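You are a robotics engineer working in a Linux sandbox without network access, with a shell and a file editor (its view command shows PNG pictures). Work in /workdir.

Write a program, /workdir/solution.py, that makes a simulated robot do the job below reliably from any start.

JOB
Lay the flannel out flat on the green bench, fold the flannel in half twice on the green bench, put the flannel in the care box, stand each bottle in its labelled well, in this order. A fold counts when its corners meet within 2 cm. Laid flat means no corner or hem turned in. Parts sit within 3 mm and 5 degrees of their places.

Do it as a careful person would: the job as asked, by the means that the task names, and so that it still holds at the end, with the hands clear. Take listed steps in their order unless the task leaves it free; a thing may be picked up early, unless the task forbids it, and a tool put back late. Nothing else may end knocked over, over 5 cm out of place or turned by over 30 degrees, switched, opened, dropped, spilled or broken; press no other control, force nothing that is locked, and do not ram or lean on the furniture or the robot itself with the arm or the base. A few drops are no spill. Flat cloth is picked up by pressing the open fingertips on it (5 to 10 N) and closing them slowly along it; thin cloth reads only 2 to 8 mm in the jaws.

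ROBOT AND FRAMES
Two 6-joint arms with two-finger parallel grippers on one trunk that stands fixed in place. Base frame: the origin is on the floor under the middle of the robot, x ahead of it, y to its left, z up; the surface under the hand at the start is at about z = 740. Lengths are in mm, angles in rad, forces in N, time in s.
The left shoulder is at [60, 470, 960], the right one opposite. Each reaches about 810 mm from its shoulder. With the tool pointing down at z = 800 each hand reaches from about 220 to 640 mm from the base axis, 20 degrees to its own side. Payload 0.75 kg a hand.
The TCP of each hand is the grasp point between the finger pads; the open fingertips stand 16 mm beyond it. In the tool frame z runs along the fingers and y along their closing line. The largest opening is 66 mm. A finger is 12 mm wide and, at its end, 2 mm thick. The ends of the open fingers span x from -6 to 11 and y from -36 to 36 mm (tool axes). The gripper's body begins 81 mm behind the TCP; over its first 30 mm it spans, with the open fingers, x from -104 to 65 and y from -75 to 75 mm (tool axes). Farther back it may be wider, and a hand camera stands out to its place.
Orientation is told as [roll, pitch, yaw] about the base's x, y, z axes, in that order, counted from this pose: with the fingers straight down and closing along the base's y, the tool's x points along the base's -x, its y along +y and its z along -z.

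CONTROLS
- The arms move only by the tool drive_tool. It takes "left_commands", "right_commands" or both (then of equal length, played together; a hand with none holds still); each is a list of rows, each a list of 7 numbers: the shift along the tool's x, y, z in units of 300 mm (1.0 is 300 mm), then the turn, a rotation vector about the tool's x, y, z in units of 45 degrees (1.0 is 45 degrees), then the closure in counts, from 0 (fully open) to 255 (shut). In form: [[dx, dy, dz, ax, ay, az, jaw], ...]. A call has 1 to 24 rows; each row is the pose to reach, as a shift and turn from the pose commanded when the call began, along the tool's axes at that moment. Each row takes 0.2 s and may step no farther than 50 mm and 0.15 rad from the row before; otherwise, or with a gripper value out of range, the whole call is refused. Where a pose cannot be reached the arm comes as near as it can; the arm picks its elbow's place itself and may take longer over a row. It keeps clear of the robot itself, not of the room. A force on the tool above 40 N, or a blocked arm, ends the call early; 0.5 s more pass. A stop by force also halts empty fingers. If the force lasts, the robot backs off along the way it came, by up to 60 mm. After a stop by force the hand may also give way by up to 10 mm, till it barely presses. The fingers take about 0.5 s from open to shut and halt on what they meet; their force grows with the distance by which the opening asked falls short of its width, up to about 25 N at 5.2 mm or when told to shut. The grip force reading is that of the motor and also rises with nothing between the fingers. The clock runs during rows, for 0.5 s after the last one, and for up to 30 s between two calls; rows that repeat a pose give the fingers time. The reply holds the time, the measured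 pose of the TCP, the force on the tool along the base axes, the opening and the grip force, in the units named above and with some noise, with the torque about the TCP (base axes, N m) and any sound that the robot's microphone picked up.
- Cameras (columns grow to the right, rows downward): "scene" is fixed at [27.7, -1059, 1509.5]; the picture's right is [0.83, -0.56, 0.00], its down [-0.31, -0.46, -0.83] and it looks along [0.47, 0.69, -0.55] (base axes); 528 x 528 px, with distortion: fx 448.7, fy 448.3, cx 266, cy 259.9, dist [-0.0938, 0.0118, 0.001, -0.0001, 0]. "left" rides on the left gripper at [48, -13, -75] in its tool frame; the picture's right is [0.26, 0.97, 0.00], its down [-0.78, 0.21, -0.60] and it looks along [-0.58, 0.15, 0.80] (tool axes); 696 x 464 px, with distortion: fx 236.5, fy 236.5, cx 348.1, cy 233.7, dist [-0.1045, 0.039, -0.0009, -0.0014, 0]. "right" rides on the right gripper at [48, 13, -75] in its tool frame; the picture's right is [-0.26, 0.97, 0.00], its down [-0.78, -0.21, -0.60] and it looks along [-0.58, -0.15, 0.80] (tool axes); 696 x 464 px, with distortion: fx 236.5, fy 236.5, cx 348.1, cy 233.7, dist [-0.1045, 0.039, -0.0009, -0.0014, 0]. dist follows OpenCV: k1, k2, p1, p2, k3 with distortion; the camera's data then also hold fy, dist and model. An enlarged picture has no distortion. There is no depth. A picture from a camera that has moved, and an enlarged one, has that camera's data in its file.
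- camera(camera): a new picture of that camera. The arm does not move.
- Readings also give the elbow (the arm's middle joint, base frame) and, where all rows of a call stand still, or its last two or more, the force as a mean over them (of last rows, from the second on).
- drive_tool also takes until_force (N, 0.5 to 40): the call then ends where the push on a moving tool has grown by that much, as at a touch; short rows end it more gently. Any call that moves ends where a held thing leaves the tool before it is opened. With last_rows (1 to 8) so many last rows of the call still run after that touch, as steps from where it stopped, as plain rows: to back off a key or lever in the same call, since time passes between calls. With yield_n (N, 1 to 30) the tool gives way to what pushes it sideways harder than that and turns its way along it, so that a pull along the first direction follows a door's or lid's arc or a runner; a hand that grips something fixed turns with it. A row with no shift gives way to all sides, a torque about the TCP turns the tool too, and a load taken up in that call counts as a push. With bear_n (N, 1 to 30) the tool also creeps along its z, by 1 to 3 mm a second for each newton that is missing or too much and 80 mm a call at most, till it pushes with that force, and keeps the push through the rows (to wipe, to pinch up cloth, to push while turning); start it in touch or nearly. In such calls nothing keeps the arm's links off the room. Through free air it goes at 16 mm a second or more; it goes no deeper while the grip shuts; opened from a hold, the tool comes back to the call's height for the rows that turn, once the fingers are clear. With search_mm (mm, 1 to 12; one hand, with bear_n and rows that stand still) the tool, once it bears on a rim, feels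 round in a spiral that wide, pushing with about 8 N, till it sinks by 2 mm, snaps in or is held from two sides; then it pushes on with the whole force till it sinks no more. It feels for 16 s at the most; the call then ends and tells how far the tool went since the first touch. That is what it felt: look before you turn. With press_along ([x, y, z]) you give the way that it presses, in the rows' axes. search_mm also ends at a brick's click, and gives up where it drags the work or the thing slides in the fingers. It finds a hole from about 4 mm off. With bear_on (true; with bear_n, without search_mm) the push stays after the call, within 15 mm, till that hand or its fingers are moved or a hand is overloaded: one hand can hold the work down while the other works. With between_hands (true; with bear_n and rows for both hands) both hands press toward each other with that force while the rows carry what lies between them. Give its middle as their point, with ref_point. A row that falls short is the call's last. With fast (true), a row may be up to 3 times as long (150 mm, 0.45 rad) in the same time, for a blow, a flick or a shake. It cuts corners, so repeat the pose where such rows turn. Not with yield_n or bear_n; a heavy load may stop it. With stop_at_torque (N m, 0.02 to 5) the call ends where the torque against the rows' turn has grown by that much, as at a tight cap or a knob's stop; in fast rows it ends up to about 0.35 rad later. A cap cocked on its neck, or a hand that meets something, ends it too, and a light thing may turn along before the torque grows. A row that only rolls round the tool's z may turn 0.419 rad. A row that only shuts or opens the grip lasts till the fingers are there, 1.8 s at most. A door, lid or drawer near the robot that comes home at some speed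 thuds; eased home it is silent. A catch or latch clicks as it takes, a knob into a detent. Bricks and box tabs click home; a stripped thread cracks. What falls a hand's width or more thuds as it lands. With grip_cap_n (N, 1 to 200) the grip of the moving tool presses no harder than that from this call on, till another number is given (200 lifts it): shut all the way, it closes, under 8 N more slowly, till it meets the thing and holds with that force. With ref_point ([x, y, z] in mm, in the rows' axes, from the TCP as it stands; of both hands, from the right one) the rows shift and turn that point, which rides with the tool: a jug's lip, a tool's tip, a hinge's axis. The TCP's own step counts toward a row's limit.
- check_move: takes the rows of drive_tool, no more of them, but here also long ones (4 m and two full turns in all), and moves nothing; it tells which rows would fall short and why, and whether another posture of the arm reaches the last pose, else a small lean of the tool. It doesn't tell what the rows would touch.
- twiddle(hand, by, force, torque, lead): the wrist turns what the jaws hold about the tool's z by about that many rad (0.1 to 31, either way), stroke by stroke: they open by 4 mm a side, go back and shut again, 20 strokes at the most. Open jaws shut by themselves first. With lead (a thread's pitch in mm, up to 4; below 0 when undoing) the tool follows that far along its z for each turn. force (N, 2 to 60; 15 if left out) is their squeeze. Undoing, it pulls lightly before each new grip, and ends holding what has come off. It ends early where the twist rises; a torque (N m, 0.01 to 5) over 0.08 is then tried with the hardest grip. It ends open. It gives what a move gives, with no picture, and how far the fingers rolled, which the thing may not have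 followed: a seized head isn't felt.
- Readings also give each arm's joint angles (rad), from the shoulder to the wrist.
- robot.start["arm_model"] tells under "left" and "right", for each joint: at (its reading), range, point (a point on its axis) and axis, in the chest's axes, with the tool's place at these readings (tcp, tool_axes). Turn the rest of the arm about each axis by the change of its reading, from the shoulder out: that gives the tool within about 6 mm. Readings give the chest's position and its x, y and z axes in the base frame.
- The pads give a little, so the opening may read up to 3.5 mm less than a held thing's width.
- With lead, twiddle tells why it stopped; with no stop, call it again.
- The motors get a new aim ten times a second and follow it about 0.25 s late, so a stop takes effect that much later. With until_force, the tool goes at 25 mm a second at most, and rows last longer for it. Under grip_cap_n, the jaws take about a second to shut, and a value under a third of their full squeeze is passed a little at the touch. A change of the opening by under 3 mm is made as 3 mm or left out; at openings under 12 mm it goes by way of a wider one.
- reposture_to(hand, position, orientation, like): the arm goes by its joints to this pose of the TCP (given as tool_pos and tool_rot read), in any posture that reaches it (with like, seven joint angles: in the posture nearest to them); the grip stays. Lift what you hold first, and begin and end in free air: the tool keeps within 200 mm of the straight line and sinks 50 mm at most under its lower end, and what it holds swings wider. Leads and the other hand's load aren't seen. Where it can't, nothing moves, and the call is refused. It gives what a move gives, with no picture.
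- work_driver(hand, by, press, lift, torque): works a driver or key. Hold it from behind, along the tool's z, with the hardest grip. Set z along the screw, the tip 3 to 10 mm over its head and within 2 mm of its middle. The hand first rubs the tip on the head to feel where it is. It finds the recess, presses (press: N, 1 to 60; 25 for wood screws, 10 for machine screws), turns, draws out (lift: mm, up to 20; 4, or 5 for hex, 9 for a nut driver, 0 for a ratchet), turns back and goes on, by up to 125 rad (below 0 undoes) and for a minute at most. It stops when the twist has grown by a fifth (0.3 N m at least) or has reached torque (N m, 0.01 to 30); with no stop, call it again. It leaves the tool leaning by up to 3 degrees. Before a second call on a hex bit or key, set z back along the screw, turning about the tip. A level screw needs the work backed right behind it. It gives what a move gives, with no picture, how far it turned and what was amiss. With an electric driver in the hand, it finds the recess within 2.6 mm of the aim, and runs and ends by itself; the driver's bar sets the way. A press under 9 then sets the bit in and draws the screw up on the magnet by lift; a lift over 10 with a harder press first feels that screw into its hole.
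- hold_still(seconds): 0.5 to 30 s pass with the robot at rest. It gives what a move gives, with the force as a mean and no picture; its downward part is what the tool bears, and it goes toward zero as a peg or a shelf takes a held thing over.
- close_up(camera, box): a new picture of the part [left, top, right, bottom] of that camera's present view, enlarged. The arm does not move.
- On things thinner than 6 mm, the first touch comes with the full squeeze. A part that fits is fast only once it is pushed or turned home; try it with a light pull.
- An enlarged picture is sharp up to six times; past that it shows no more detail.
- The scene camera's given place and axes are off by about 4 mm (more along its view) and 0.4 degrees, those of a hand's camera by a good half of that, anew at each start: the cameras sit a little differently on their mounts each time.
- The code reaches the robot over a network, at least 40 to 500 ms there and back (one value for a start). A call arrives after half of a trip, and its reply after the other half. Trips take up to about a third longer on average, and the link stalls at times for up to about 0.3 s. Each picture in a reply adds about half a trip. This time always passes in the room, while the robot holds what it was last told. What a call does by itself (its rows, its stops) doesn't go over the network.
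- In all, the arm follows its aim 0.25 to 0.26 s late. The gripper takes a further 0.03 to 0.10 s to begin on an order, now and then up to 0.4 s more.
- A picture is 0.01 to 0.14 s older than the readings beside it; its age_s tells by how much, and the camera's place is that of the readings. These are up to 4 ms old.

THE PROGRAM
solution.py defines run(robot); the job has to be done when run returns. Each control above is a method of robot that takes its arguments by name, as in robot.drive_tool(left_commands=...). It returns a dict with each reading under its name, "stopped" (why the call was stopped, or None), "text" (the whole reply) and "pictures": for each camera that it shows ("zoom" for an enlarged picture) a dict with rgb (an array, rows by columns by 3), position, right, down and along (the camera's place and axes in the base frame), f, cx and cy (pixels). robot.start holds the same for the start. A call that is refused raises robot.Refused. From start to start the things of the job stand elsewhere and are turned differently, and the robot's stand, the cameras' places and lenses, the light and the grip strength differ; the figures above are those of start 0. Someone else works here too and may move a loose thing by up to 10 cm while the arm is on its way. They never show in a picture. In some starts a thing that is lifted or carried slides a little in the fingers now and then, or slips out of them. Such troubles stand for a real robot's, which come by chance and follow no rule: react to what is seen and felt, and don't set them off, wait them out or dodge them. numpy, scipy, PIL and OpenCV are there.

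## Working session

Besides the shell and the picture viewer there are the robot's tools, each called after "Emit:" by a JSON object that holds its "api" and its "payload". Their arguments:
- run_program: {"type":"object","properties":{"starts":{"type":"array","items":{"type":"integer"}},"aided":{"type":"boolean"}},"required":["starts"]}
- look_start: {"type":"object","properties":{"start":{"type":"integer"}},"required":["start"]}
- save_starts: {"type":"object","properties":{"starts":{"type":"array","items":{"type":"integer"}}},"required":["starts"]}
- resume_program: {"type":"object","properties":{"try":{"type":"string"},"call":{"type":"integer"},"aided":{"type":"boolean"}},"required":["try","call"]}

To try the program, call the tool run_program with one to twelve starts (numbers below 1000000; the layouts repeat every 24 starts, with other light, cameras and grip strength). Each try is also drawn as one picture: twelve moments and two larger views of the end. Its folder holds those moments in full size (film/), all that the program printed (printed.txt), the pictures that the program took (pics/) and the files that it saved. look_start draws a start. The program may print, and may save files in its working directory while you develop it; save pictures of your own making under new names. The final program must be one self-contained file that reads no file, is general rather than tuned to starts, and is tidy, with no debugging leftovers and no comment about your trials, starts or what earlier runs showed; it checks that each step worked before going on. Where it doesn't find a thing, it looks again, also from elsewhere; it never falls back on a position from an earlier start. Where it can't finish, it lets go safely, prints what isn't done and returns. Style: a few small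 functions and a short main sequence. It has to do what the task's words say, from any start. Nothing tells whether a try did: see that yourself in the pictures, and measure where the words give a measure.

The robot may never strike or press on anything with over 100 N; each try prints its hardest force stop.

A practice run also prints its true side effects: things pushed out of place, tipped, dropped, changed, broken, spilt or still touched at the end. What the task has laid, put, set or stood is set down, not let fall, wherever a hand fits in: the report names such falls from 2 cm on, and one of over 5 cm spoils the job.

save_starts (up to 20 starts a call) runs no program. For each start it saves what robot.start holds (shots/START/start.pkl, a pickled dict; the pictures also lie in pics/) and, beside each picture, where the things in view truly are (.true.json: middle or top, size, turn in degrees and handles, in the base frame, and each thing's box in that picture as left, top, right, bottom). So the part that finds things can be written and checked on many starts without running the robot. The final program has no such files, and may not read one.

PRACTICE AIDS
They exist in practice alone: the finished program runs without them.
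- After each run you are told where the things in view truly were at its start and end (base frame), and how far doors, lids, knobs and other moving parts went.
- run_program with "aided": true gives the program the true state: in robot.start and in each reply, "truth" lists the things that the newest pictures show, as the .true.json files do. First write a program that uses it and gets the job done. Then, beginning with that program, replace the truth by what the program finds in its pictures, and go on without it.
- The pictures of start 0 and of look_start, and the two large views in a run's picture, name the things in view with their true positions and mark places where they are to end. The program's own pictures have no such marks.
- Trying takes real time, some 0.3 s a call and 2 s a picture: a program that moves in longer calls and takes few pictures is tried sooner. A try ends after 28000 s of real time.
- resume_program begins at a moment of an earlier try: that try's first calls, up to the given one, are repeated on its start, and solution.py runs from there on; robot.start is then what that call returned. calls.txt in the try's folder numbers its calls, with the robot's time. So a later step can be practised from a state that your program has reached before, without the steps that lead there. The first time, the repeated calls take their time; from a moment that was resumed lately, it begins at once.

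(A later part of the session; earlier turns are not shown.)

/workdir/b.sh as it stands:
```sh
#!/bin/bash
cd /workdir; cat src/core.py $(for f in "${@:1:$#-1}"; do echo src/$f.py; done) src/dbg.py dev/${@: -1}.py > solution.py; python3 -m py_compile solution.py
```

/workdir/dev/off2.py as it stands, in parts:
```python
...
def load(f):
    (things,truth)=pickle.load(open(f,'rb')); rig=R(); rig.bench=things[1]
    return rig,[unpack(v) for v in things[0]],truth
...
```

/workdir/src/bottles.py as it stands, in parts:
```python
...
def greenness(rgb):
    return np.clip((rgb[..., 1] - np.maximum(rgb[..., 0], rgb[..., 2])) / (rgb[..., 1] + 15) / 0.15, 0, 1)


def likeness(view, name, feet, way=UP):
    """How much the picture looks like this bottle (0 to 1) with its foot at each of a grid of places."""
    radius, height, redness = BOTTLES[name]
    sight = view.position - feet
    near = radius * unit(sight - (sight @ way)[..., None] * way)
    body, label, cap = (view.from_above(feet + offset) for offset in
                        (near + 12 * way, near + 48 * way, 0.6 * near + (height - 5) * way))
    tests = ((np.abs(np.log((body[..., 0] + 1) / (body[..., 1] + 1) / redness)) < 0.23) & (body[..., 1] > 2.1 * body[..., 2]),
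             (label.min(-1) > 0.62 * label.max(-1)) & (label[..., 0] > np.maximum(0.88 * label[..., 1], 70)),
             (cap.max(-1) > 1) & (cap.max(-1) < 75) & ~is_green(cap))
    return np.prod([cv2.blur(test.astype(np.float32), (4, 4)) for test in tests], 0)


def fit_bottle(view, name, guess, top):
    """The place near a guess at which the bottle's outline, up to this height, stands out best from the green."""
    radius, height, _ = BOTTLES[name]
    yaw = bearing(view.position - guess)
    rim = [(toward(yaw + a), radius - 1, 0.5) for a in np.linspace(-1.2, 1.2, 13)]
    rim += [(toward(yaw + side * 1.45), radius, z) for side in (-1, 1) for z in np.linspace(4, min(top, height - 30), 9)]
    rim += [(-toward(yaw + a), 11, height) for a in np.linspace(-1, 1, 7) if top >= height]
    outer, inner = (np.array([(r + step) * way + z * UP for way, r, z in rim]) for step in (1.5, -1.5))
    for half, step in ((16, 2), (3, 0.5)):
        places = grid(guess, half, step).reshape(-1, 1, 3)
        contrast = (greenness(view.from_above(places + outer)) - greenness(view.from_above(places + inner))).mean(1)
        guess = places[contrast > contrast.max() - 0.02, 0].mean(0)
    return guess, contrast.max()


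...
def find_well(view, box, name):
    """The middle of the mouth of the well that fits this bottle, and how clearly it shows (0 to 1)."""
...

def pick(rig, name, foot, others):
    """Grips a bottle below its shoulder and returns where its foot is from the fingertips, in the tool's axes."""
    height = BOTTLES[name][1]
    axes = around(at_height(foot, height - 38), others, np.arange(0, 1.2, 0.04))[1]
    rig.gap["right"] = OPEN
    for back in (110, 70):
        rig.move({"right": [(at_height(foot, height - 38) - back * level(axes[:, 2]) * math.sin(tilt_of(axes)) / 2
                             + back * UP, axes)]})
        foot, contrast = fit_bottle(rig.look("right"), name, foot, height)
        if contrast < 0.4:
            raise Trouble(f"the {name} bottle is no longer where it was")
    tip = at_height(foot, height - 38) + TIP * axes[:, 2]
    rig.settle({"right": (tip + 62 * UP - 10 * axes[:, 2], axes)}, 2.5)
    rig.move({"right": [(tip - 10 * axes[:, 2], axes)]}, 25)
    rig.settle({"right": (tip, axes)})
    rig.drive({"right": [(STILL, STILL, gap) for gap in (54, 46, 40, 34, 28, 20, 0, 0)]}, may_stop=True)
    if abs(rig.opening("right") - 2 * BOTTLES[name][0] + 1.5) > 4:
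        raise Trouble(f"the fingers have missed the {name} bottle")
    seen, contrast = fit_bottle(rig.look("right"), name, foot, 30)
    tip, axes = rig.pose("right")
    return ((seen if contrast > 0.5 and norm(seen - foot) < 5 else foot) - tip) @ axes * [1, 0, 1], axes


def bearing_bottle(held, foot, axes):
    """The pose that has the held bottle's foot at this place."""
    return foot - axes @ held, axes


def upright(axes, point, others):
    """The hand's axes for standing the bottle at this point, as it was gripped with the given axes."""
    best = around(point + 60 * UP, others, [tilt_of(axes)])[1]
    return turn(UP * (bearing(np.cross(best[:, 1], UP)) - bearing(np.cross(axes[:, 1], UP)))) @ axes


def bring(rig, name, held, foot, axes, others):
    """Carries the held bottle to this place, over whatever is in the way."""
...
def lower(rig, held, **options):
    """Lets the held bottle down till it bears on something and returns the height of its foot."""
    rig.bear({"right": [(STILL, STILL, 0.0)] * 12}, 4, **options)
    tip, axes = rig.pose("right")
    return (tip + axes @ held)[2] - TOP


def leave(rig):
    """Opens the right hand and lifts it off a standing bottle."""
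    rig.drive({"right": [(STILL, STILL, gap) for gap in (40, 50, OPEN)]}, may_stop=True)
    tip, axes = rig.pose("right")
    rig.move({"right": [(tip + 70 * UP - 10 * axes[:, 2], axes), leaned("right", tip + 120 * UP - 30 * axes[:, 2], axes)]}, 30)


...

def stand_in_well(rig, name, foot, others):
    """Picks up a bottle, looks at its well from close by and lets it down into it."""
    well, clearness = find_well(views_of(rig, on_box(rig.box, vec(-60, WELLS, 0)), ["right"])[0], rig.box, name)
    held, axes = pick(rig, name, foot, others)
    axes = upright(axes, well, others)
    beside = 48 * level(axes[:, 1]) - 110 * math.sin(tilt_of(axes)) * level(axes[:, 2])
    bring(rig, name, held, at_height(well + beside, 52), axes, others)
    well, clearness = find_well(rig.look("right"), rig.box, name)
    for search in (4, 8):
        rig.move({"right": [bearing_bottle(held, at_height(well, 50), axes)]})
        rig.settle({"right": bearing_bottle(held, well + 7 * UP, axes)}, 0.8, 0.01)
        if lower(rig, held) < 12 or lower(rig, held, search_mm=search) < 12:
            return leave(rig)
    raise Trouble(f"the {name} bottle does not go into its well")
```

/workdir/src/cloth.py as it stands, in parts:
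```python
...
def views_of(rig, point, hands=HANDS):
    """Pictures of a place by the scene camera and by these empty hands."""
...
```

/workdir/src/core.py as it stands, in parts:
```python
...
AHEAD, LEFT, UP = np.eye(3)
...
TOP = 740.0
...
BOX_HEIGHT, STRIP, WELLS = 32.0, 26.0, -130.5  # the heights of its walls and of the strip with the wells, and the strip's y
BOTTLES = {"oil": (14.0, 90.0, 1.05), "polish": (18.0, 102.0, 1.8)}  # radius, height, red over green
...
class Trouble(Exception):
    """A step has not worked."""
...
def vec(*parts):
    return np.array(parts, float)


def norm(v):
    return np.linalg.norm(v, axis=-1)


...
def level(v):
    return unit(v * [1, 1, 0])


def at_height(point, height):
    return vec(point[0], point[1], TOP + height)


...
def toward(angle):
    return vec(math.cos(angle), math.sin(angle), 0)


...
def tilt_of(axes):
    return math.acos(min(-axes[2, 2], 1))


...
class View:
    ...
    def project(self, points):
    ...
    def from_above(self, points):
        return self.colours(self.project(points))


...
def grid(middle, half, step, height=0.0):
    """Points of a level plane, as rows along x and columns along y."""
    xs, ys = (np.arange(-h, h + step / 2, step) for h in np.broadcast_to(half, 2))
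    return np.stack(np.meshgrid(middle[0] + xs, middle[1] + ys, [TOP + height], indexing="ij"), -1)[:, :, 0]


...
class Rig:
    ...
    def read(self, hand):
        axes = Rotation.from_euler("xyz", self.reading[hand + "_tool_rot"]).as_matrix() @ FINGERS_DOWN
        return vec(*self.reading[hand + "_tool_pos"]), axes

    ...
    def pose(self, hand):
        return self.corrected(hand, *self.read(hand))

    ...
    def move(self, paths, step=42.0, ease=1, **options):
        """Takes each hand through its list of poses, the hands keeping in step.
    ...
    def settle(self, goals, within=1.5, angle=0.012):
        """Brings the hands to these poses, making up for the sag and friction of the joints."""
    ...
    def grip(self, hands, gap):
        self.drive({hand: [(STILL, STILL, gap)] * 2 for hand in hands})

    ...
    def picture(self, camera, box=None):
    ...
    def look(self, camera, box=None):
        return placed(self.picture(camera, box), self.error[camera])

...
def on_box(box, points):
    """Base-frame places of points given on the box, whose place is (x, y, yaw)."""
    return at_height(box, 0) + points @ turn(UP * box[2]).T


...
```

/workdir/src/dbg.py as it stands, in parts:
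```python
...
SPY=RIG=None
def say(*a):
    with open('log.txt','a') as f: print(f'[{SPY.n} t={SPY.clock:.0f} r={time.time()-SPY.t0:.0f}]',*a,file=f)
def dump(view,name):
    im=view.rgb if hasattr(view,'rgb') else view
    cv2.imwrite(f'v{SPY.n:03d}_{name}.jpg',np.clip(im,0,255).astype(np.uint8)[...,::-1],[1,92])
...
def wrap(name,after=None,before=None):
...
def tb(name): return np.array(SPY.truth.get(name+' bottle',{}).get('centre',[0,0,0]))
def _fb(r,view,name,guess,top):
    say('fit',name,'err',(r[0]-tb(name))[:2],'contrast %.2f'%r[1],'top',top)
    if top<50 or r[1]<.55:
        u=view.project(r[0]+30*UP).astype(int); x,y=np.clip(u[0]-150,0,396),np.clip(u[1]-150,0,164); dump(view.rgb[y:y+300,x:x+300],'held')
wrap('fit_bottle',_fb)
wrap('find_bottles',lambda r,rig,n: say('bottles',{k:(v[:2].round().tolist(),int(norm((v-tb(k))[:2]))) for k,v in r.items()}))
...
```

```bash
cd /workdir; for s in 3 10 15 23; do echo == $s; grep -v -E "CAL=|WRIST" runs/059_start$s/log.txt | cut -c1-230; done; cat l.sh; cat shots/3/pics/000_scene.true.json | python3 -c "import json,sys; d=json.load(sys.stdin); [print(json.dumps(t)[:500]) for t in (d if isinstance(d,list) else d.get('things',d))]"
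```

```text
== 3
[61 t=70 r=65] bottles {'oil': ([626.0, -497.0], 2), 'polish': ([719.0, -464.0], 2)}
[64 t=73 r=68] box [ 368.9 -443. ] -0.001 [368.0, -444.0, 744.0]
[67 t=75 r=71] well oil [  57.3 -131.7   26. ] clear 0.59
[69 t=78 r=75] fit oil err [-0.5  1.1] contrast 0.92 top 90.0
[71 t=79 r=76] fit oil err [-0.1  1.5] contrast 0.91 top 90.0
[77 t=86 r=81] fit oil err [-1.   1.8] contrast 0.83 top 30
[77 t=86 r=81] picked oil held [ 0.6  0.  32.7] tilt 0.04 gap 26.3
[80 t=90 r=86] well oil [  58.8 -131.    26. ] clear 0.81
[87 t=99 r=94] lowered to 17.0 {} [2.7, -2.0, 4.3]
[88 t=117 r=111] lowered to 8.9 {'search_mm': 4} [9.7, 1.6, 7.9]
[90 t=121 r=113] DONE oil {'name': 'oil bottle', 'centre': [426.0, -574.0, 789.0], 'size': [28.0, 28.0, 90.0], 'yaw': -49.0, 'tilt': 0, 'foot_top_z': [744.0, 834.0]}
[96 t=125 r=118] bottles {'polish': ([719.0, -464.0], 2)}
[98 t=128 r=120] fit polish err [0.9 0.9] contrast 0.80 top 102.0
[100 t=129 r=122] fit polish err [-0.2  1.2] contrast 0.81 top 102.0
[110 t=140 r=130] fit polish err [0.1 1.1] contrast 1.00 top 30
[110 t=140 r=130] picked polish held [31.1  0.  38.4] tilt 0.52 gap 34.6
[114 t=148 r=135] lowered to -0.5 {} [-4.7, -0.8, 6.3]
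[122 t=156 r=142] bottles {'polish': ([548.0, -446.0], 4)}
[125 t=158 r=145] box [ 369.4 -441.9] 0.002 [368.0, -443.0, 744.0]
[128 t=161 r=147] well polish [ -52.7 -131.3   26. ] clear 0.69
[130 t=163 r=149] fit polish err [-1.   1.1] contrast 0.86 top 102.0
[132 t=164 r=151] fit polish err [-1.5  2.1] contrast 0.94 top 102.0
[141 t=174 r=156] fit polish err [-0.7  1.1] contrast 0.83 top 30
[141 t=174 r=156] picked polish held [-4.2  0.  45.6] tilt 0.01 gap 34.5
[144 t=178 r=159] well polish [ -51.2 -131.2   26. ] clear 0.70
[151 t=186 r=165] lowered to 25.5 {} [0.1, -0.4, 8.1]
[152 t=205 r=179] STOP stopped in row 12 (right hand): it sank and bears again, or is held from two sides; the commanded pose is now the measured one
[152 t=205 r=179] lowered to 3.8 {'search_mm': 4} [-1.9, 0.1, 2.3]
[154 t=209 r=181] DONE polish {'name': 'polish bottle', 'centre': [318.0, -574.0, 795.0], 'size': [36.0, 36.0, 102.0], 'yaw': -143.0, 'tilt': 0, 'foot_top_z': [744.0, 846.0]}
== 10
[61 t=74 r=67] bottles {'oil': ([652.0, -319.0], 3), 'polish': ([760.0, -349.0], 7)}
[64 t=76 r=70] box [ 468.2 -347.8] 0.001 [468.0, -344.0, 744.0]
[67 t=79 r=73] well oil [  58.7 -131.7   26. ] clear 0.51
[69 t=82 r=76] fit oil err [-1.1 -4.7] contrast 0.88 top 90.0
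[71 t=83 r=78] fit oil err [-1.1 -4.2] contrast 0.93 top 90.0
[78 t=91 r=83] fit oil err [-1.4 -3.9] contrast 0.90 top 30
[78 t=91 r=83] picked oil held [ 9.8 -0.  30.4] tilt 0.23 gap 26.7
[81 t=95 r=88] well oil [  57.5 -131.5   26. ] clear 0.71
[88 t=104 r=97] lowered to 25.6 {} [-0.9, 0.1, 8.7]
[89 t=121 r=118] lowered to 23.9 {'search_mm': 4} [10.3, 0.3, 7.3]
[96 t=129 r=125] lowered to 24.6 {} [0.9, -0.5, 6.7]
[97 t=145 r=139] STOP stopped in row 12 (right hand): it sank and bears again, or is held from two sides; the commanded pose is now the measured one
[97 t=145 r=139] lowered to 3.4 {'search_mm': 8} [-3.2, 0.0, 1.6]
[99 t=149 r=141] DONE oil {'name': 'oil bottle', 'centre': [520.0, -489.0, 789.0], 'size': [28.0, 28.0, 90.0], 'yaw': 152.0, 'tilt': 0, 'foot_top_z': [744.0, 834.0]}
[105 t=153 r=146] bottles {'polish': ([760.0, -349.0], 7)}
[107 t=156 r=148] fit polish err [-1.3 -5.4] contrast 0.33 top 102.0
[107 t=156 r=148] TROUBLE the polish bottle is no longer where it was
[115 t=165 r=155] bottles {'polish': ([760.0, -349.0], 7)}
[117 t=168 r=157] fit polish err [-2.9 -5.6] contrast 0.34 top 102.0
[117 t=168 r=157] TROUBLE the polish bottle is no longer where it was
[125 t=177 r=163] bottles {'polish': ([760.0, -349.0], 7)}
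[127 t=180 r=165] fit polish err [-0.6 -5.3] contrast 0.45 top 102.0
[129 t=181 r=166] fit polish err [-0.1 -5.5] contrast 0.45 top 102.0
[136 t=189 r=171] fit polish err [-0.2 -4.3] contrast 1.00 top 30
[136 t=189 r=171] picked polish held [52.1 -0.  21.4] tilt 0.93 gap 34.5
[140 t=198 r=176] lowered to -0.4 {} [-7.2, -1.0, 7.5]
[148 t=207 r=183] bottles {'polish': ([652.0, -448.0], 3)}
[151 t=209 r=185] box [ 467.1 -359. ] -0.046 [467.0, -355.0, 744.0]
[154 t=211 r=187] well polish [ -51.7 -131.3   26. ] clear 0.65
[156 t=214 r=190] fit polish err [-1.6 -5. ] contrast 0.97 top 102.0
[158 t=216 r=191] fit polish err [-1.6 -4.8] contrast 0.97 top 102.0
[167 t=225 r=196] fit polish err [-1.7 -3.9] contrast 0.98 top 30
[167 t=225 r=196] picked polish held [ 6.8 -0.  44.2] tilt 0.15 gap 34.8
[174 t=234 r=204] well polish [ -52. -131.   26.] clear 0.49
[181 t=243 r=210] lowered to 25.9 {} [-3.7, -0.1, 4.1]
[182 t=258 r=228] STOP stopped in row 12 (right hand): it sank and bears again, or is held from two sides; the commanded pose is now the measured one
[182 t=258 r=228] lowered to 4.5 {'search_mm': 4} [0.9, -0.4, 0.7]
[184 t=262 r=230] DONE polish {'name': 'polish bottle', 'centre': [407.0, -480.0, 795.0], 'size': [36.0, 36.0, 102.0], 'yaw': -85.0, 'tilt': 0, 'foot_top_z': [744.0, 846.0]}
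== 15
[61 t=93 r=77] bottles {'oil': ([582.0, -60.0], 1), 'polish': ([570.0, -372.0], 2)}
[64 t=96 r=80] box [ 366.2 -245.9] 0.0 [368.0, -244.0, 744.0]
[67 t=100 r=83] well polish [ -53.  -131.2   26. ] clear 0.65
[69 t=104 r=86] fit polish err [-5.  -2.2] contrast 0.84 top 102.0
[71 t=105 r=87] fit polish err [-5.5 -1.7] contrast 0.95 top 102.0
[78 t=115 r=95] fit polish err [-4.9 -1.2] contrast 0.82 top 30
[78 t=115 r=95] picked polish held [ 0.6  0.  47.8] tilt 0.00 gap 34.6
[81 t=120 r=100] well polish [ -53.3 -131.3   26. ] clear 0.64
[88 t=132 r=109] lowered to 25.5 {} [-2.0, -0.9, 7.6]
[89 t=149 r=123] lowered to 21.4 {'search_mm': 4} [-4.1, -1.0, 5.0]
[96 t=159 r=132] lowered to 24.0 {} [-1.4, 0.9, 9.9]
[97 t=176 r=146] STOP stopped in row 12 (right hand): it sank and bears again, or is held from two sides; the commanded pose is now the measured one
[97 t=176 r=146] lowered to 7.7 {'search_mm': 8} [-1.0, 0.0, -0.8]
[99 t=181 r=149] DONE polish {'name': 'polish bottle', 'centre': [319.0, -374.0, 795.0], 'size': [36.0, 36.0, 102.0], 'yaw': 169.0, 'tilt': 0, 'foot_top_z': [744.0, 846.0]}
[105 t=186 r=155] bottles {'oil': ([582.0, -60.0], 1)}
[107 t=191 r=157] fit oil err [-2.9 -1.9] contrast 0.90 top 90.0
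[109 t=193 r=159] fit oil err [-2.7 -1.9] contrast 0.95 top 90.0
[118 t=205 r=165] fit oil err [-2.9 -2.1] contrast 0.84 top 30
[118 t=205 r=165] picked oil held [21.1  0.  24.4] tilt 0.55 gap 26.7
[122 t=216 r=172] lowered to -1.1 {} [-2.3, -1.0, 7.4]
[130 t=225 r=179] bottles {'oil': ([546.0, -450.0], 2)}
[133 t=229 r=182] box [ 368. -245.] 0.007 [370.0, -243.0, 744.0]
[136 t=232 r=184] well oil [  57.  -131.2   26. ] clear 0.62
[138 t=236 r=187] fit oil err [-4.7 -1.1] contrast 0.88 top 90.0
[140 t=238 r=189] fit oil err [-4.4 -0.6] contrast 0.91 top 90.0
[145 t=246 r=193] fit oil err [-4.8 -1.3] contrast 0.70 top 30
[145 t=246 r=193] picked oil held [-0.2  0.  33.4] tilt 0.00 gap 26.4
[148 t=250 r=197] well oil [  56.5 -131.5   26. ] clear 0.79
[155 t=262 r=205] lowered to 25.4 {} [-0.5, -0.4, 6.7]
[156 t=279 r=222] lowered to 21.3 {'search_mm': 4} [-0.9, 0.0, 8.3]
[163 t=289 r=231] lowered to 21.6 {} [-2.2, 0.2, 8.3]
[164 t=306 r=247] lowered to 12.8 {'search_mm': 8} [3.7, 3.8, -0.7]
[164 t=306 r=247] TROUBLE the oil bottle does not go into its well
[184 t=331 r=270] bottles {'oil': ([432.0, -360.0], 17)}
[187 t=334 r=273] box [ 379.1 -242.5] 0.03 [381.0, -240.0, 744.0]
[190 t=338 r=277] well oil [ -30.9 -127.7   26. ] clear 0.38
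[192 t=341 r=279] fit oil err [-5.9  4.8] contrast 0.04 top 90.0
[192 t=341 r=279] TROUBLE the oil bottle is no longer where it was
[212 t=366 r=301] bottles {'oil': ([432.0, -357.0], 19)}
[215 t=370 r=305] box [ 379.3 -242.5] 0.03 [381.0, -240.0, 744.0]
[218 t=373 r=308] well oil [ -31.2 -127.8   26. ] clear 0.38
[220 t=377 r=310] fit oil err [ 7.8 17.4] contrast 0.01 top 90.0
[220 t=377 r=310] TROUBLE the oil bottle is no longer where it was
[231 t=391 r=323] bottles {'oil': ([432.0, -360.0], 17)}
[234 t=394 r=326] box [ 379.1 -242.5] 0.03 [381.0, -240.0, 744.0]
[237 t=397 r=329] well oil [ -30.5 -127.6   26. ] clear 0.38
[239 t=401 r=331] fit oil err [ 5.1 12. ] contrast 0.01 top 90.0
[239 t=401 r=331] TROUBLE the oil bottle is no longer where it was
== 23
[61 t=100 r=82] bottles {'oil': ([637.0, -233.0], 1), 'polish': ([532.0, -305.0], 5)}
[64 t=104 r=85] box [ 368.2 -344.1] -0.001 [368.0, -344.0, 744.0]
[67 t=108 r=89] well polish [ -52.3 -131.3   26. ] clear 0.56
[69 t=112 r=92] fit polish err [-2.6 -1.5] contrast 0.76 top 102.0
[71 t=114 r=94] fit polish err [-2.1 -0.8] contrast 0.92 top 102.0
[76 t=121 r=99] fit polish err [-0.8 -0.5] contrast 0.87 top 30
[76 t=121 r=99] picked polish held [-1.9  0.  45.6] tilt 0.00 gap 34.3
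[79 t=126 r=104] well polish [ -50.2 -130.7   26. ] clear 0.53
[86 t=138 r=115] lowered to 25.7 {} [-1.7, 0.5, 8.3]
[87 t=154 r=134] STOP stopped in row 12 (right hand): it sank and bears again, or is held from two sides; the commanded pose is now the measured one
[87 t=154 r=134] lowered to 4.1 {'search_mm': 4} [-1.6, -0.6, 0.2]
[89 t=159 r=138] DONE polish {'name': 'polish bottle', 'centre': [324.0, -481.0, 795.0], 'size': [36.0, 36.0, 102.0], 'yaw': 83.0, 'tilt': 0, 'foot_top_z': [744.0, 846.0]}
[95 t=164 r=145] bottles {'oil': ([637.0, -233.0], 1)}
[97 t=169 r=147] fit oil err [-1.9 -0.7] contrast 0.92 top 90.0
[99 t=171 r=149] fit oil err [-1.6 -0.5] contrast 0.95 top 90.0
[109 t=185 r=157] fit oil err [-0.9 -0.7] contrast 0.99 top 30
[109 t=185 r=157] picked oil held [16.6  0.  32.3] tilt 0.32 gap 26.2
[116 t=198 r=165] lowered to -0.4 {} [-3.4, -0.3, 6.3]
[124 t=208 r=173] bottles {'oil': ([550.0, -446.0], 2)}
[127 t=212 r=176] box [ 372.9 -349.4] 0.018 [373.0, -349.0, 744.0]
[130 t=216 r=179] well oil [  57.8 -131.8   26. ] clear 0.55
[132 t=220 r=181] fit oil err [-1.9 -0.5] contrast 0.86 top 90.0
[134 t=222 r=182] fit oil err [-1.7  0. ] contrast 0.90 top 90.0
[139 t=230 r=187] fit oil err [-1.7  0.3] contrast 0.73 top 30
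[139 t=230 r=187] picked oil held [-1.9  0.  33.4] tilt 0.00 gap 26.2
[142 t=234 r=190] well oil [  58.8 -131.    26. ] clear 0.77
[149 t=246 r=198] lowered to 25.7 {} [-1.6, -0.3, 9.3]
[150 t=263 r=214] lowered to 24.9 {'search_mm': 4} [4.0, 0.3, 11.6]
[157 t=273 r=223] lowered to 24.9 {} [0.0, -0.1, 6.0]
[158 t=289 r=239] STOP stopped in row 12 (right hand): it sank and bears again, or is held from two sides; the commanded pose is now the measured one
[158 t=289 r=239] lowered to 4.0 {'search_mm': 8} [2.5, 0.5, 2.5]
[160 t=294 r=242] DONE oil {'name': 'oil bottle', 'centre': [437.0, -492.0, 789.0], 'size': [28.0, 28.0, 90.0], 'yaw': 34.0, 'tilt': 0, 'foot_top_z': [744.0, 834.0]}
#!/bin/bash
# logs of a batch: ./l.sh 044 'pattern' width
cd /workdir; date +%T; for d in $(ls -dv runs/$1_*); do echo "== $d"; grep -E "${2:-.}" $d/log.txt | grep -v CAL= | cut -c1-${3:-220}; done
{"name": "flannel", "centre": [356.0, 153.0, 766.0], "corners": [[308.0, 268.0, 751.0], [339.0, 62.0, 741.0], [393.0, 94.0, 794.0], [369.0, 300.0, 752.0]], "top_z": 824.0, "own_corners": [[402.0, 135.0, 741.0], [339.0, 62.0, 741.0], [317.0, 112.0, 747.0], [369.0, 300.0, 752.0]], "lies_open": 0.24, "box": [255, 151, 298, 188]}
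{"name": "green bench", "top": [498.0, -180.0, 740.0], "size": [1080.0, 580.0], "yaw": -90.0}
{"name": "care box", "top": [368.0, -444.0, 744.0], "size": [208.0, 206.0], "yaw": -90.0}
{"name": "polish bottle", "centre": [718.0, -466.0, 791.0], "size": [36.0, 36.0, 102.0], "yaw": -119.0, "tilt": 0, "foot_top_z": [740.0, 842.0], "box": [371, 295, 395, 337]}
{"name": "oil bottle", "centre": [625.0, -499.0, 785.0], "size": [28.0, 28.0, 90.0], "yaw": -33.0, "tilt": 0, "foot_top_z": [740.0, 830.0], "box": [328, 302, 345, 339]}
{"name": "care box", "centre": [368.0, -470.0, 756.0], "size": [270.0, 216.0, 32.0], "yaw": -90.0, "tilt": 0, "foot_top_z": [740.0, 772.0], "box": [156, 250, 285, 358]}
```

```bash
cd /workdir; python3 - <<'E'
import re
s=open('src/bottles.py').read()
s=s.replace('''def likeness(view''','''def not_amber(rgb):
    return np.clip(((rgb[..., 2] + 3) / (rgb[..., 1] + 3) - 0.45) / 0.3, 0, 1)


def likeness(view''')
s=s.replace('''def fit_bottle(view, name, guess, top):
    """The place near a guess at which the bottle's outline, up to this height, stands out best from the green."""''','''def fit_bottle(view, name, guess, whole=True):
    """The place near a guess at which the outline of the bottle, or of its lower part, stands out best."""''')
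s=s.replace('''np.linspace(4, min(top, height - 30), 9)]''','''np.linspace(4, height - 30 if whole else 22, 9)]''')
s=s.replace('''for a in np.linspace(-1, 1, 7) if top >= height]''','''for a in np.linspace(-1, 1, 7) if whole]
    ground = greenness if whole else not_amber''')
s=s.replace('''        places = grid(guess, half, step).reshape(-1, 1, 3)
        contrast = (greenness(view.from_above(places + outer)) - greenness(view.from_above(places + inner))).mean(1)''','''        places = grid(guess, half, step, guess[2] - TOP).reshape(-1, 1, 3)
        contrast = (ground(view.from_above(places + outer)) - ground(view.from_above(places + inner))).mean(1)''')
s=s.replace('''((16, 2), (3, 0.5))''','''((16, 2), (3, 0.25))''')
s=s.replace('''        rig.move({"right": [(at_height(foot, height - 38) - back * level(axes[:, 2]) * math.sin(tilt_of(axes)) / 2
                             + back * UP, axes)]})
        foot, contrast = fit_bottle(rig.look("right"), name, foot, height)''','''        rig.move({"right": [(at_height(foot, height - 38) + back * (UP - 1.2 * axes[:, 2] * [1, 1, 0]), axes)]})
        foot, contrast = fit_bottle(rig.look("right"), name, foot)''')
s=s.replace('''    seen, contrast = fit_bottle(rig.look("right"), name, foot, 30)
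    tip, axes = rig.pose("right")
    return ((seen if contrast > 0.5 and norm(seen - foot) < 5 else foot) - tip) @ axes * [1, 0, 1], axes''','''    return in_hand(rig, rig.look("right"), name, foot), rig.pose("right")[1]''')
s=s.replace('''def pick(rig, name''','''def in_hand(rig, view, name, foot):
    """Where the held bottle's foot, expected at this place, is from the fingertips, in the tool's axes."""
    seen, contrast = fit_bottle(view, name, foot, whole=False)
    tip, axes = rig.pose("right")
    return ((seen if contrast > 0.5 else foot) - tip) @ axes


def foot_of(rig, held):
    tip, axes = rig.pose("right")
    return tip + axes @ held


def pick(rig, name''')
s=s[:s.index('def stand_in_well')]+'''def stand_in_well(rig, name, foot, others):
    """Picks up a bottle, looks at its well from close by and lets it down into it."""
    well, clearness = find_well(views_of(rig, on_box(rig.box, vec(-60, WELLS, 0)), ["right"])[0], rig.box, name)
    held, axes = pick(rig, name, foot, others)
    axes = upright(axes, well, others)
    beyond = 44 * level(-axes[:, 0])
    bring(rig, name, held, at_height(well + beyond, 52), axes, others)
    for attempt in range(4):
        rig.move({"right": [bearing_bottle(held, at_height(well + beyond, 44), axes)]})
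        rig.grip(["right"], 0.0)
        view = rig.look("right")
        well, clearness = find_well(view, rig.box, name)
        held = in_hand(rig, view, name, foot_of(rig, held))
        rig.settle({"right": bearing_bottle(held, at_height(well, 42), axes)}, 1.5)
        probe(rig, name, held, well, 'high')
        for height in (37, 33, 30):
            rig.move({"right": [bearing_bottle(held, at_height(well, height), axes)]})
            probe(rig, name, held, well, height)
        depth = lower(rig, held)
        probe(rig, name, held, well, 'down')
        if depth < 22:
            lower(rig, held)
            probe(rig, name, held, well, 'down2')
            return leave(rig)
        rig.move({"right": [bearing_bottle(held, at_height(well, 46), axes)]})
    raise Trouble(f"the {name} bottle does not go into its well")
'''
open('src/bottles.py','w').write(s)
d=open('src/dbg.py').read()
a=d.index('def _fb('); b=d.index("wrap('fit_bottle'")
d=d[:a]+'''def _fb(r,view,name,guess,whole=True):
    say('fit',name,'err',(r[0]-tb(name))[:2],'moved',(r[0]-guess)[:2],'contrast %.2f'%r[1],whole)
    if not whole or r[1]<.55:
        u=view.project(r[0]+10*UP).astype(int); x,y=np.clip(u[0]-150,0,396),np.clip(u[1]-150,0,164); im=view.rgb.copy()
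        for p in view.project(np.array([r[0]+BOTTLES[name][0]*toward(a) for a in np.arange(0,6.28,.3)])): cv2.circle(im,tuple(p.round().astype(int)),0,(0,255,255))
        dump(im[y:y+300,x:x+300],'held')
def probe(rig,name,held,well,tag):
    t=''
    if tag in ('high','down','down2',30):
        rig.picture('right'); T=SPY.truth; b=T[name+' bottle']; c=T['care box']
        w=on_box(vec(c['top'][0],c['top'][1],np.radians(c['yaw']+90)),vec(-51.5 if name=='polish' else 57.5,-131,0))
        t=f"true {(vec(*b['centre'])-w)[:2]} z {b['centre'][2]-b['size'][2]/2-TOP} tilt {b['tilt']} box {c['top'][:2]} {c['yaw']}"
    f=foot_of(rig,held); say('probe',tag,'read',(f-well)[:2],'z %.1f'%(f[2]-TOP),t)
'''+d[b:]
open('src/dbg.py','w').write(d)
E
./b.sh cloth bottles b1
```

```text
(no output)
```

Emit:
{"api": "run_program", "payload": {"starts": [3,10,15,23], "aided": true}}

```text
start 3: the program ran to its end; ended at 231 s after 233 calls; force stops 0; side effects: none; picture: runs/060_start3/film.png
truly, at the start (base frame, mm): flannel middle [356.0, 153.0, 766.0], its own corners [[402.0, 135.0, 741.0], [339.0, 62.0, 741.0], [317.0, 112.0, 747.0], [369.0, 300.0, 752.0]], 24% lying open; green bench top [498.0, -180.0, 740.0], turned -90.0 degrees; care box top [368.0, -444.0, 744.0], turned -90.0 degrees; polish bottle middle [718.0, -466.0, 791.0], turned -119.0 degrees; oil bottle middle [625.0, -499.0, 785.0], turned -33.0 degrees; care box middle [368.0, -470.0, 756.0], turned -90.0 degrees
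truly, at the end (base frame, mm): flannel middle [356.0, 153.0, 766.0], its own corners [[402.0, 135.0, 741.0], [339.0, 62.0, 741.0], [317.0, 112.0, 747.0], [369.0, 300.0, 752.0]], 24% lying open; green bench top [498.0, -180.0, 740.0], turned -90.0 degrees; care box top [368.0, -444.0, 744.0], turned -90.0 degrees; polish bottle middle [718.0, -466.0, 791.0], turned -119.0 degrees; oil bottle middle [458.0, -581.0, 783.0], turned -80.0 degrees; blue lead middle [299.0, 550.0, 743.0]; blue plug middle [416.0, 490.0, 747.0], turned -90.0 degrees; blue plug middle [416.0, 610.0, 747.0], turned -90.0 degrees; care box middle [368.0, -470.0, 756.0], turned -90.0 degrees; white plug middle [410.0, 659.0, 746.0], turned -90.0 degrees

start 10: the program ran to its end; ended at 242 s after 235 calls; force stops 0; side effects: none; picture: runs/060_start10/film.png
truly, at the start (base frame, mm): flannel middle [456.0, 218.0, 766.0], its own corners [[498.0, 197.0, 741.0], [421.0, 123.0, 741.0], [430.0, 179.0, 741.0], [494.0, 366.0, 756.0]], 24% lying open; green bench top [598.0, -80.0, 740.0], turned -90.0 degrees; care box top [468.0, -344.0, 744.0], turned -90.0 degrees; polish bottle middle [757.0, -342.0, 791.0], turned -23.0 degrees; oil bottle middle [651.0, -315.0, 785.0], turned 169.0 degrees; saddle middle [508.0, -880.0, 747.0], turned -95.0 degrees; height wheel middle [463.0, -945.0, 744.0], turned -90.0 degrees; saddle middle [558.0, -880.0, 747.0], turned -91.0 degrees
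truly, at the end (base frame, mm): flannel middle [456.0, 218.0, 766.0], its own corners [[498.0, 197.0, 741.0], [421.0, 123.0, 741.0], [430.0, 179.0, 741.0], [494.0, 366.0, 756.0]], 24% lying open; green bench top [598.0, -80.0, 740.0], turned -90.0 degrees; care box top [469.0, -344.0, 744.0], turned -90.0 degrees; polish bottle middle [757.0, -342.0, 791.0], turned -23.0 degrees; oil bottle middle [558.0, -471.0, 783.0], turned 113.0 degrees; blue lead middle [399.0, 650.0, 743.0]; care box middle [469.0, -370.0, 756.0], turned -90.0 degrees; blue plug middle [516.0, 590.0, 747.0], turned -90.0 degrees

start 15: the program ran to its end; ended at 360 s after 268 calls; force stops 0; side effects: none; picture: runs/060_start15/film.png
truly, at the start (base frame, mm): flannel middle [359.0, 308.0, 767.0], its own corners [[405.0, 288.0, 741.0], [361.0, 200.0, 741.0], [317.0, 288.0, 741.0], [342.0, 450.0, 767.0]], 20% lying open; green bench top [498.0, 20.0, 740.0], turned -90.0 degrees; care box top [368.0, -244.0, 744.0], turned -90.0 degrees; polish bottle middle [571.0, -374.0, 791.0], turned 156.0 degrees; oil bottle middle [582.0, -58.0, 785.0], turned 55.0 degrees; saddle middle [408.0, -780.0, 747.0], turned -95.0 degrees; saddle middle [458.0, -780.0, 747.0], turned -91.0 degrees; height wheel middle [363.0, -845.0, 744.0], turned -90.0 degrees; saddle middle [508.0, -780.0, 747.0], turned -87.0 degrees; tailpiece middle [473.0, -835.0, 747.0], turned -92.0 degrees; saddle middle [558.0, -780.0, 747.0], turned -83.0 degrees; bridge bar middle [473.0, -895.0, 745.0], turned -88.0 degrees; wooden thumb rest middle [578.0, -865.0, 748.0], turned -90.0 degrees
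truly, at the end (base frame, mm): flannel middle [359.0, 308.0, 767.0], its own corners [[405.0, 288.0, 741.0], [361.0, 200.0, 741.0], [317.0, 288.0, 741.0], [342.0, 450.0, 767.0]], 20% lying open; green bench top [498.0, 20.0, 740.0], turned -90.0 degrees; care box top [368.0, -245.0, 744.0], turned -90.0 degrees; polish bottle middle [353.0, -361.0, 784.0], turned 112.0 degrees; oil bottle middle [582.0, -58.0, 785.0], turned 55.0 degrees; care box middle [367.0, -271.0, 756.0], turned -90.0 degrees; blue plug middle [416.0, 690.0, 747.0], turned -90.0 degrees; blue lead middle [299.0, 750.0, 743.0]

start 23: the program ran to its end; ended at 450 s after 317 calls; force stops 0; side effects: none; picture: runs/060_start23/film.png
truly, at the start (base frame, mm): flannel middle [481.0, 212.0, 763.0], its own corners [[515.0, 192.0, 741.0], [446.0, 121.0, 745.0], [416.0, 186.0, 741.0], [515.0, 359.0, 742.0]], 26% lying open; green bench top [498.0, -80.0, 740.0], turned -90.0 degrees; care box top [368.0, -344.0, 744.0], turned -90.0 degrees; polish bottle middle [528.0, -308.0, 791.0], turned 105.0 degrees; oil bottle middle [637.0, -235.0, 785.0], turned 59.0 degrees; saddle middle [408.0, -880.0, 747.0], turned -95.0 degrees; saddle middle [458.0, -880.0, 747.0], turned -91.0 degrees; height wheel middle [363.0, -945.0, 744.0], turned -90.0 degrees; saddle middle [508.0, -880.0, 747.0], turned -87.0 degrees; tailpiece middle [473.0, -935.0, 747.0], turned -92.0 degrees; saddle middle [558.0, -880.0, 747.0], turned -83.0 degrees
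truly, at the end (base frame, mm): flannel middle [481.0, 212.0, 763.0], its own corners [[515.0, 192.0, 741.0], [446.0, 121.0, 745.0], [416.0, 186.0, 741.0], [515.0, 359.0, 742.0]], 26% lying open; green bench top [498.0, -80.0, 740.0], turned -90.0 degrees; care box top [369.0, -344.0, 744.0], turned -90.0 degrees; polish bottle middle [317.0, -475.0, 795.0], turned 85.0 degrees; oil bottle middle [458.0, -473.0, 783.0], turned 77.0 degrees; blue plug middle [416.0, 590.0, 747.0], turned -90.0 degrees; blue lead middle [299.0, 650.0, 743.0]; blue plug middle [416.0, 710.0, 747.0], turned -90.0 degrees; white plug middle [409.0, 759.0, 746.0], turned -90.0 degrees
```

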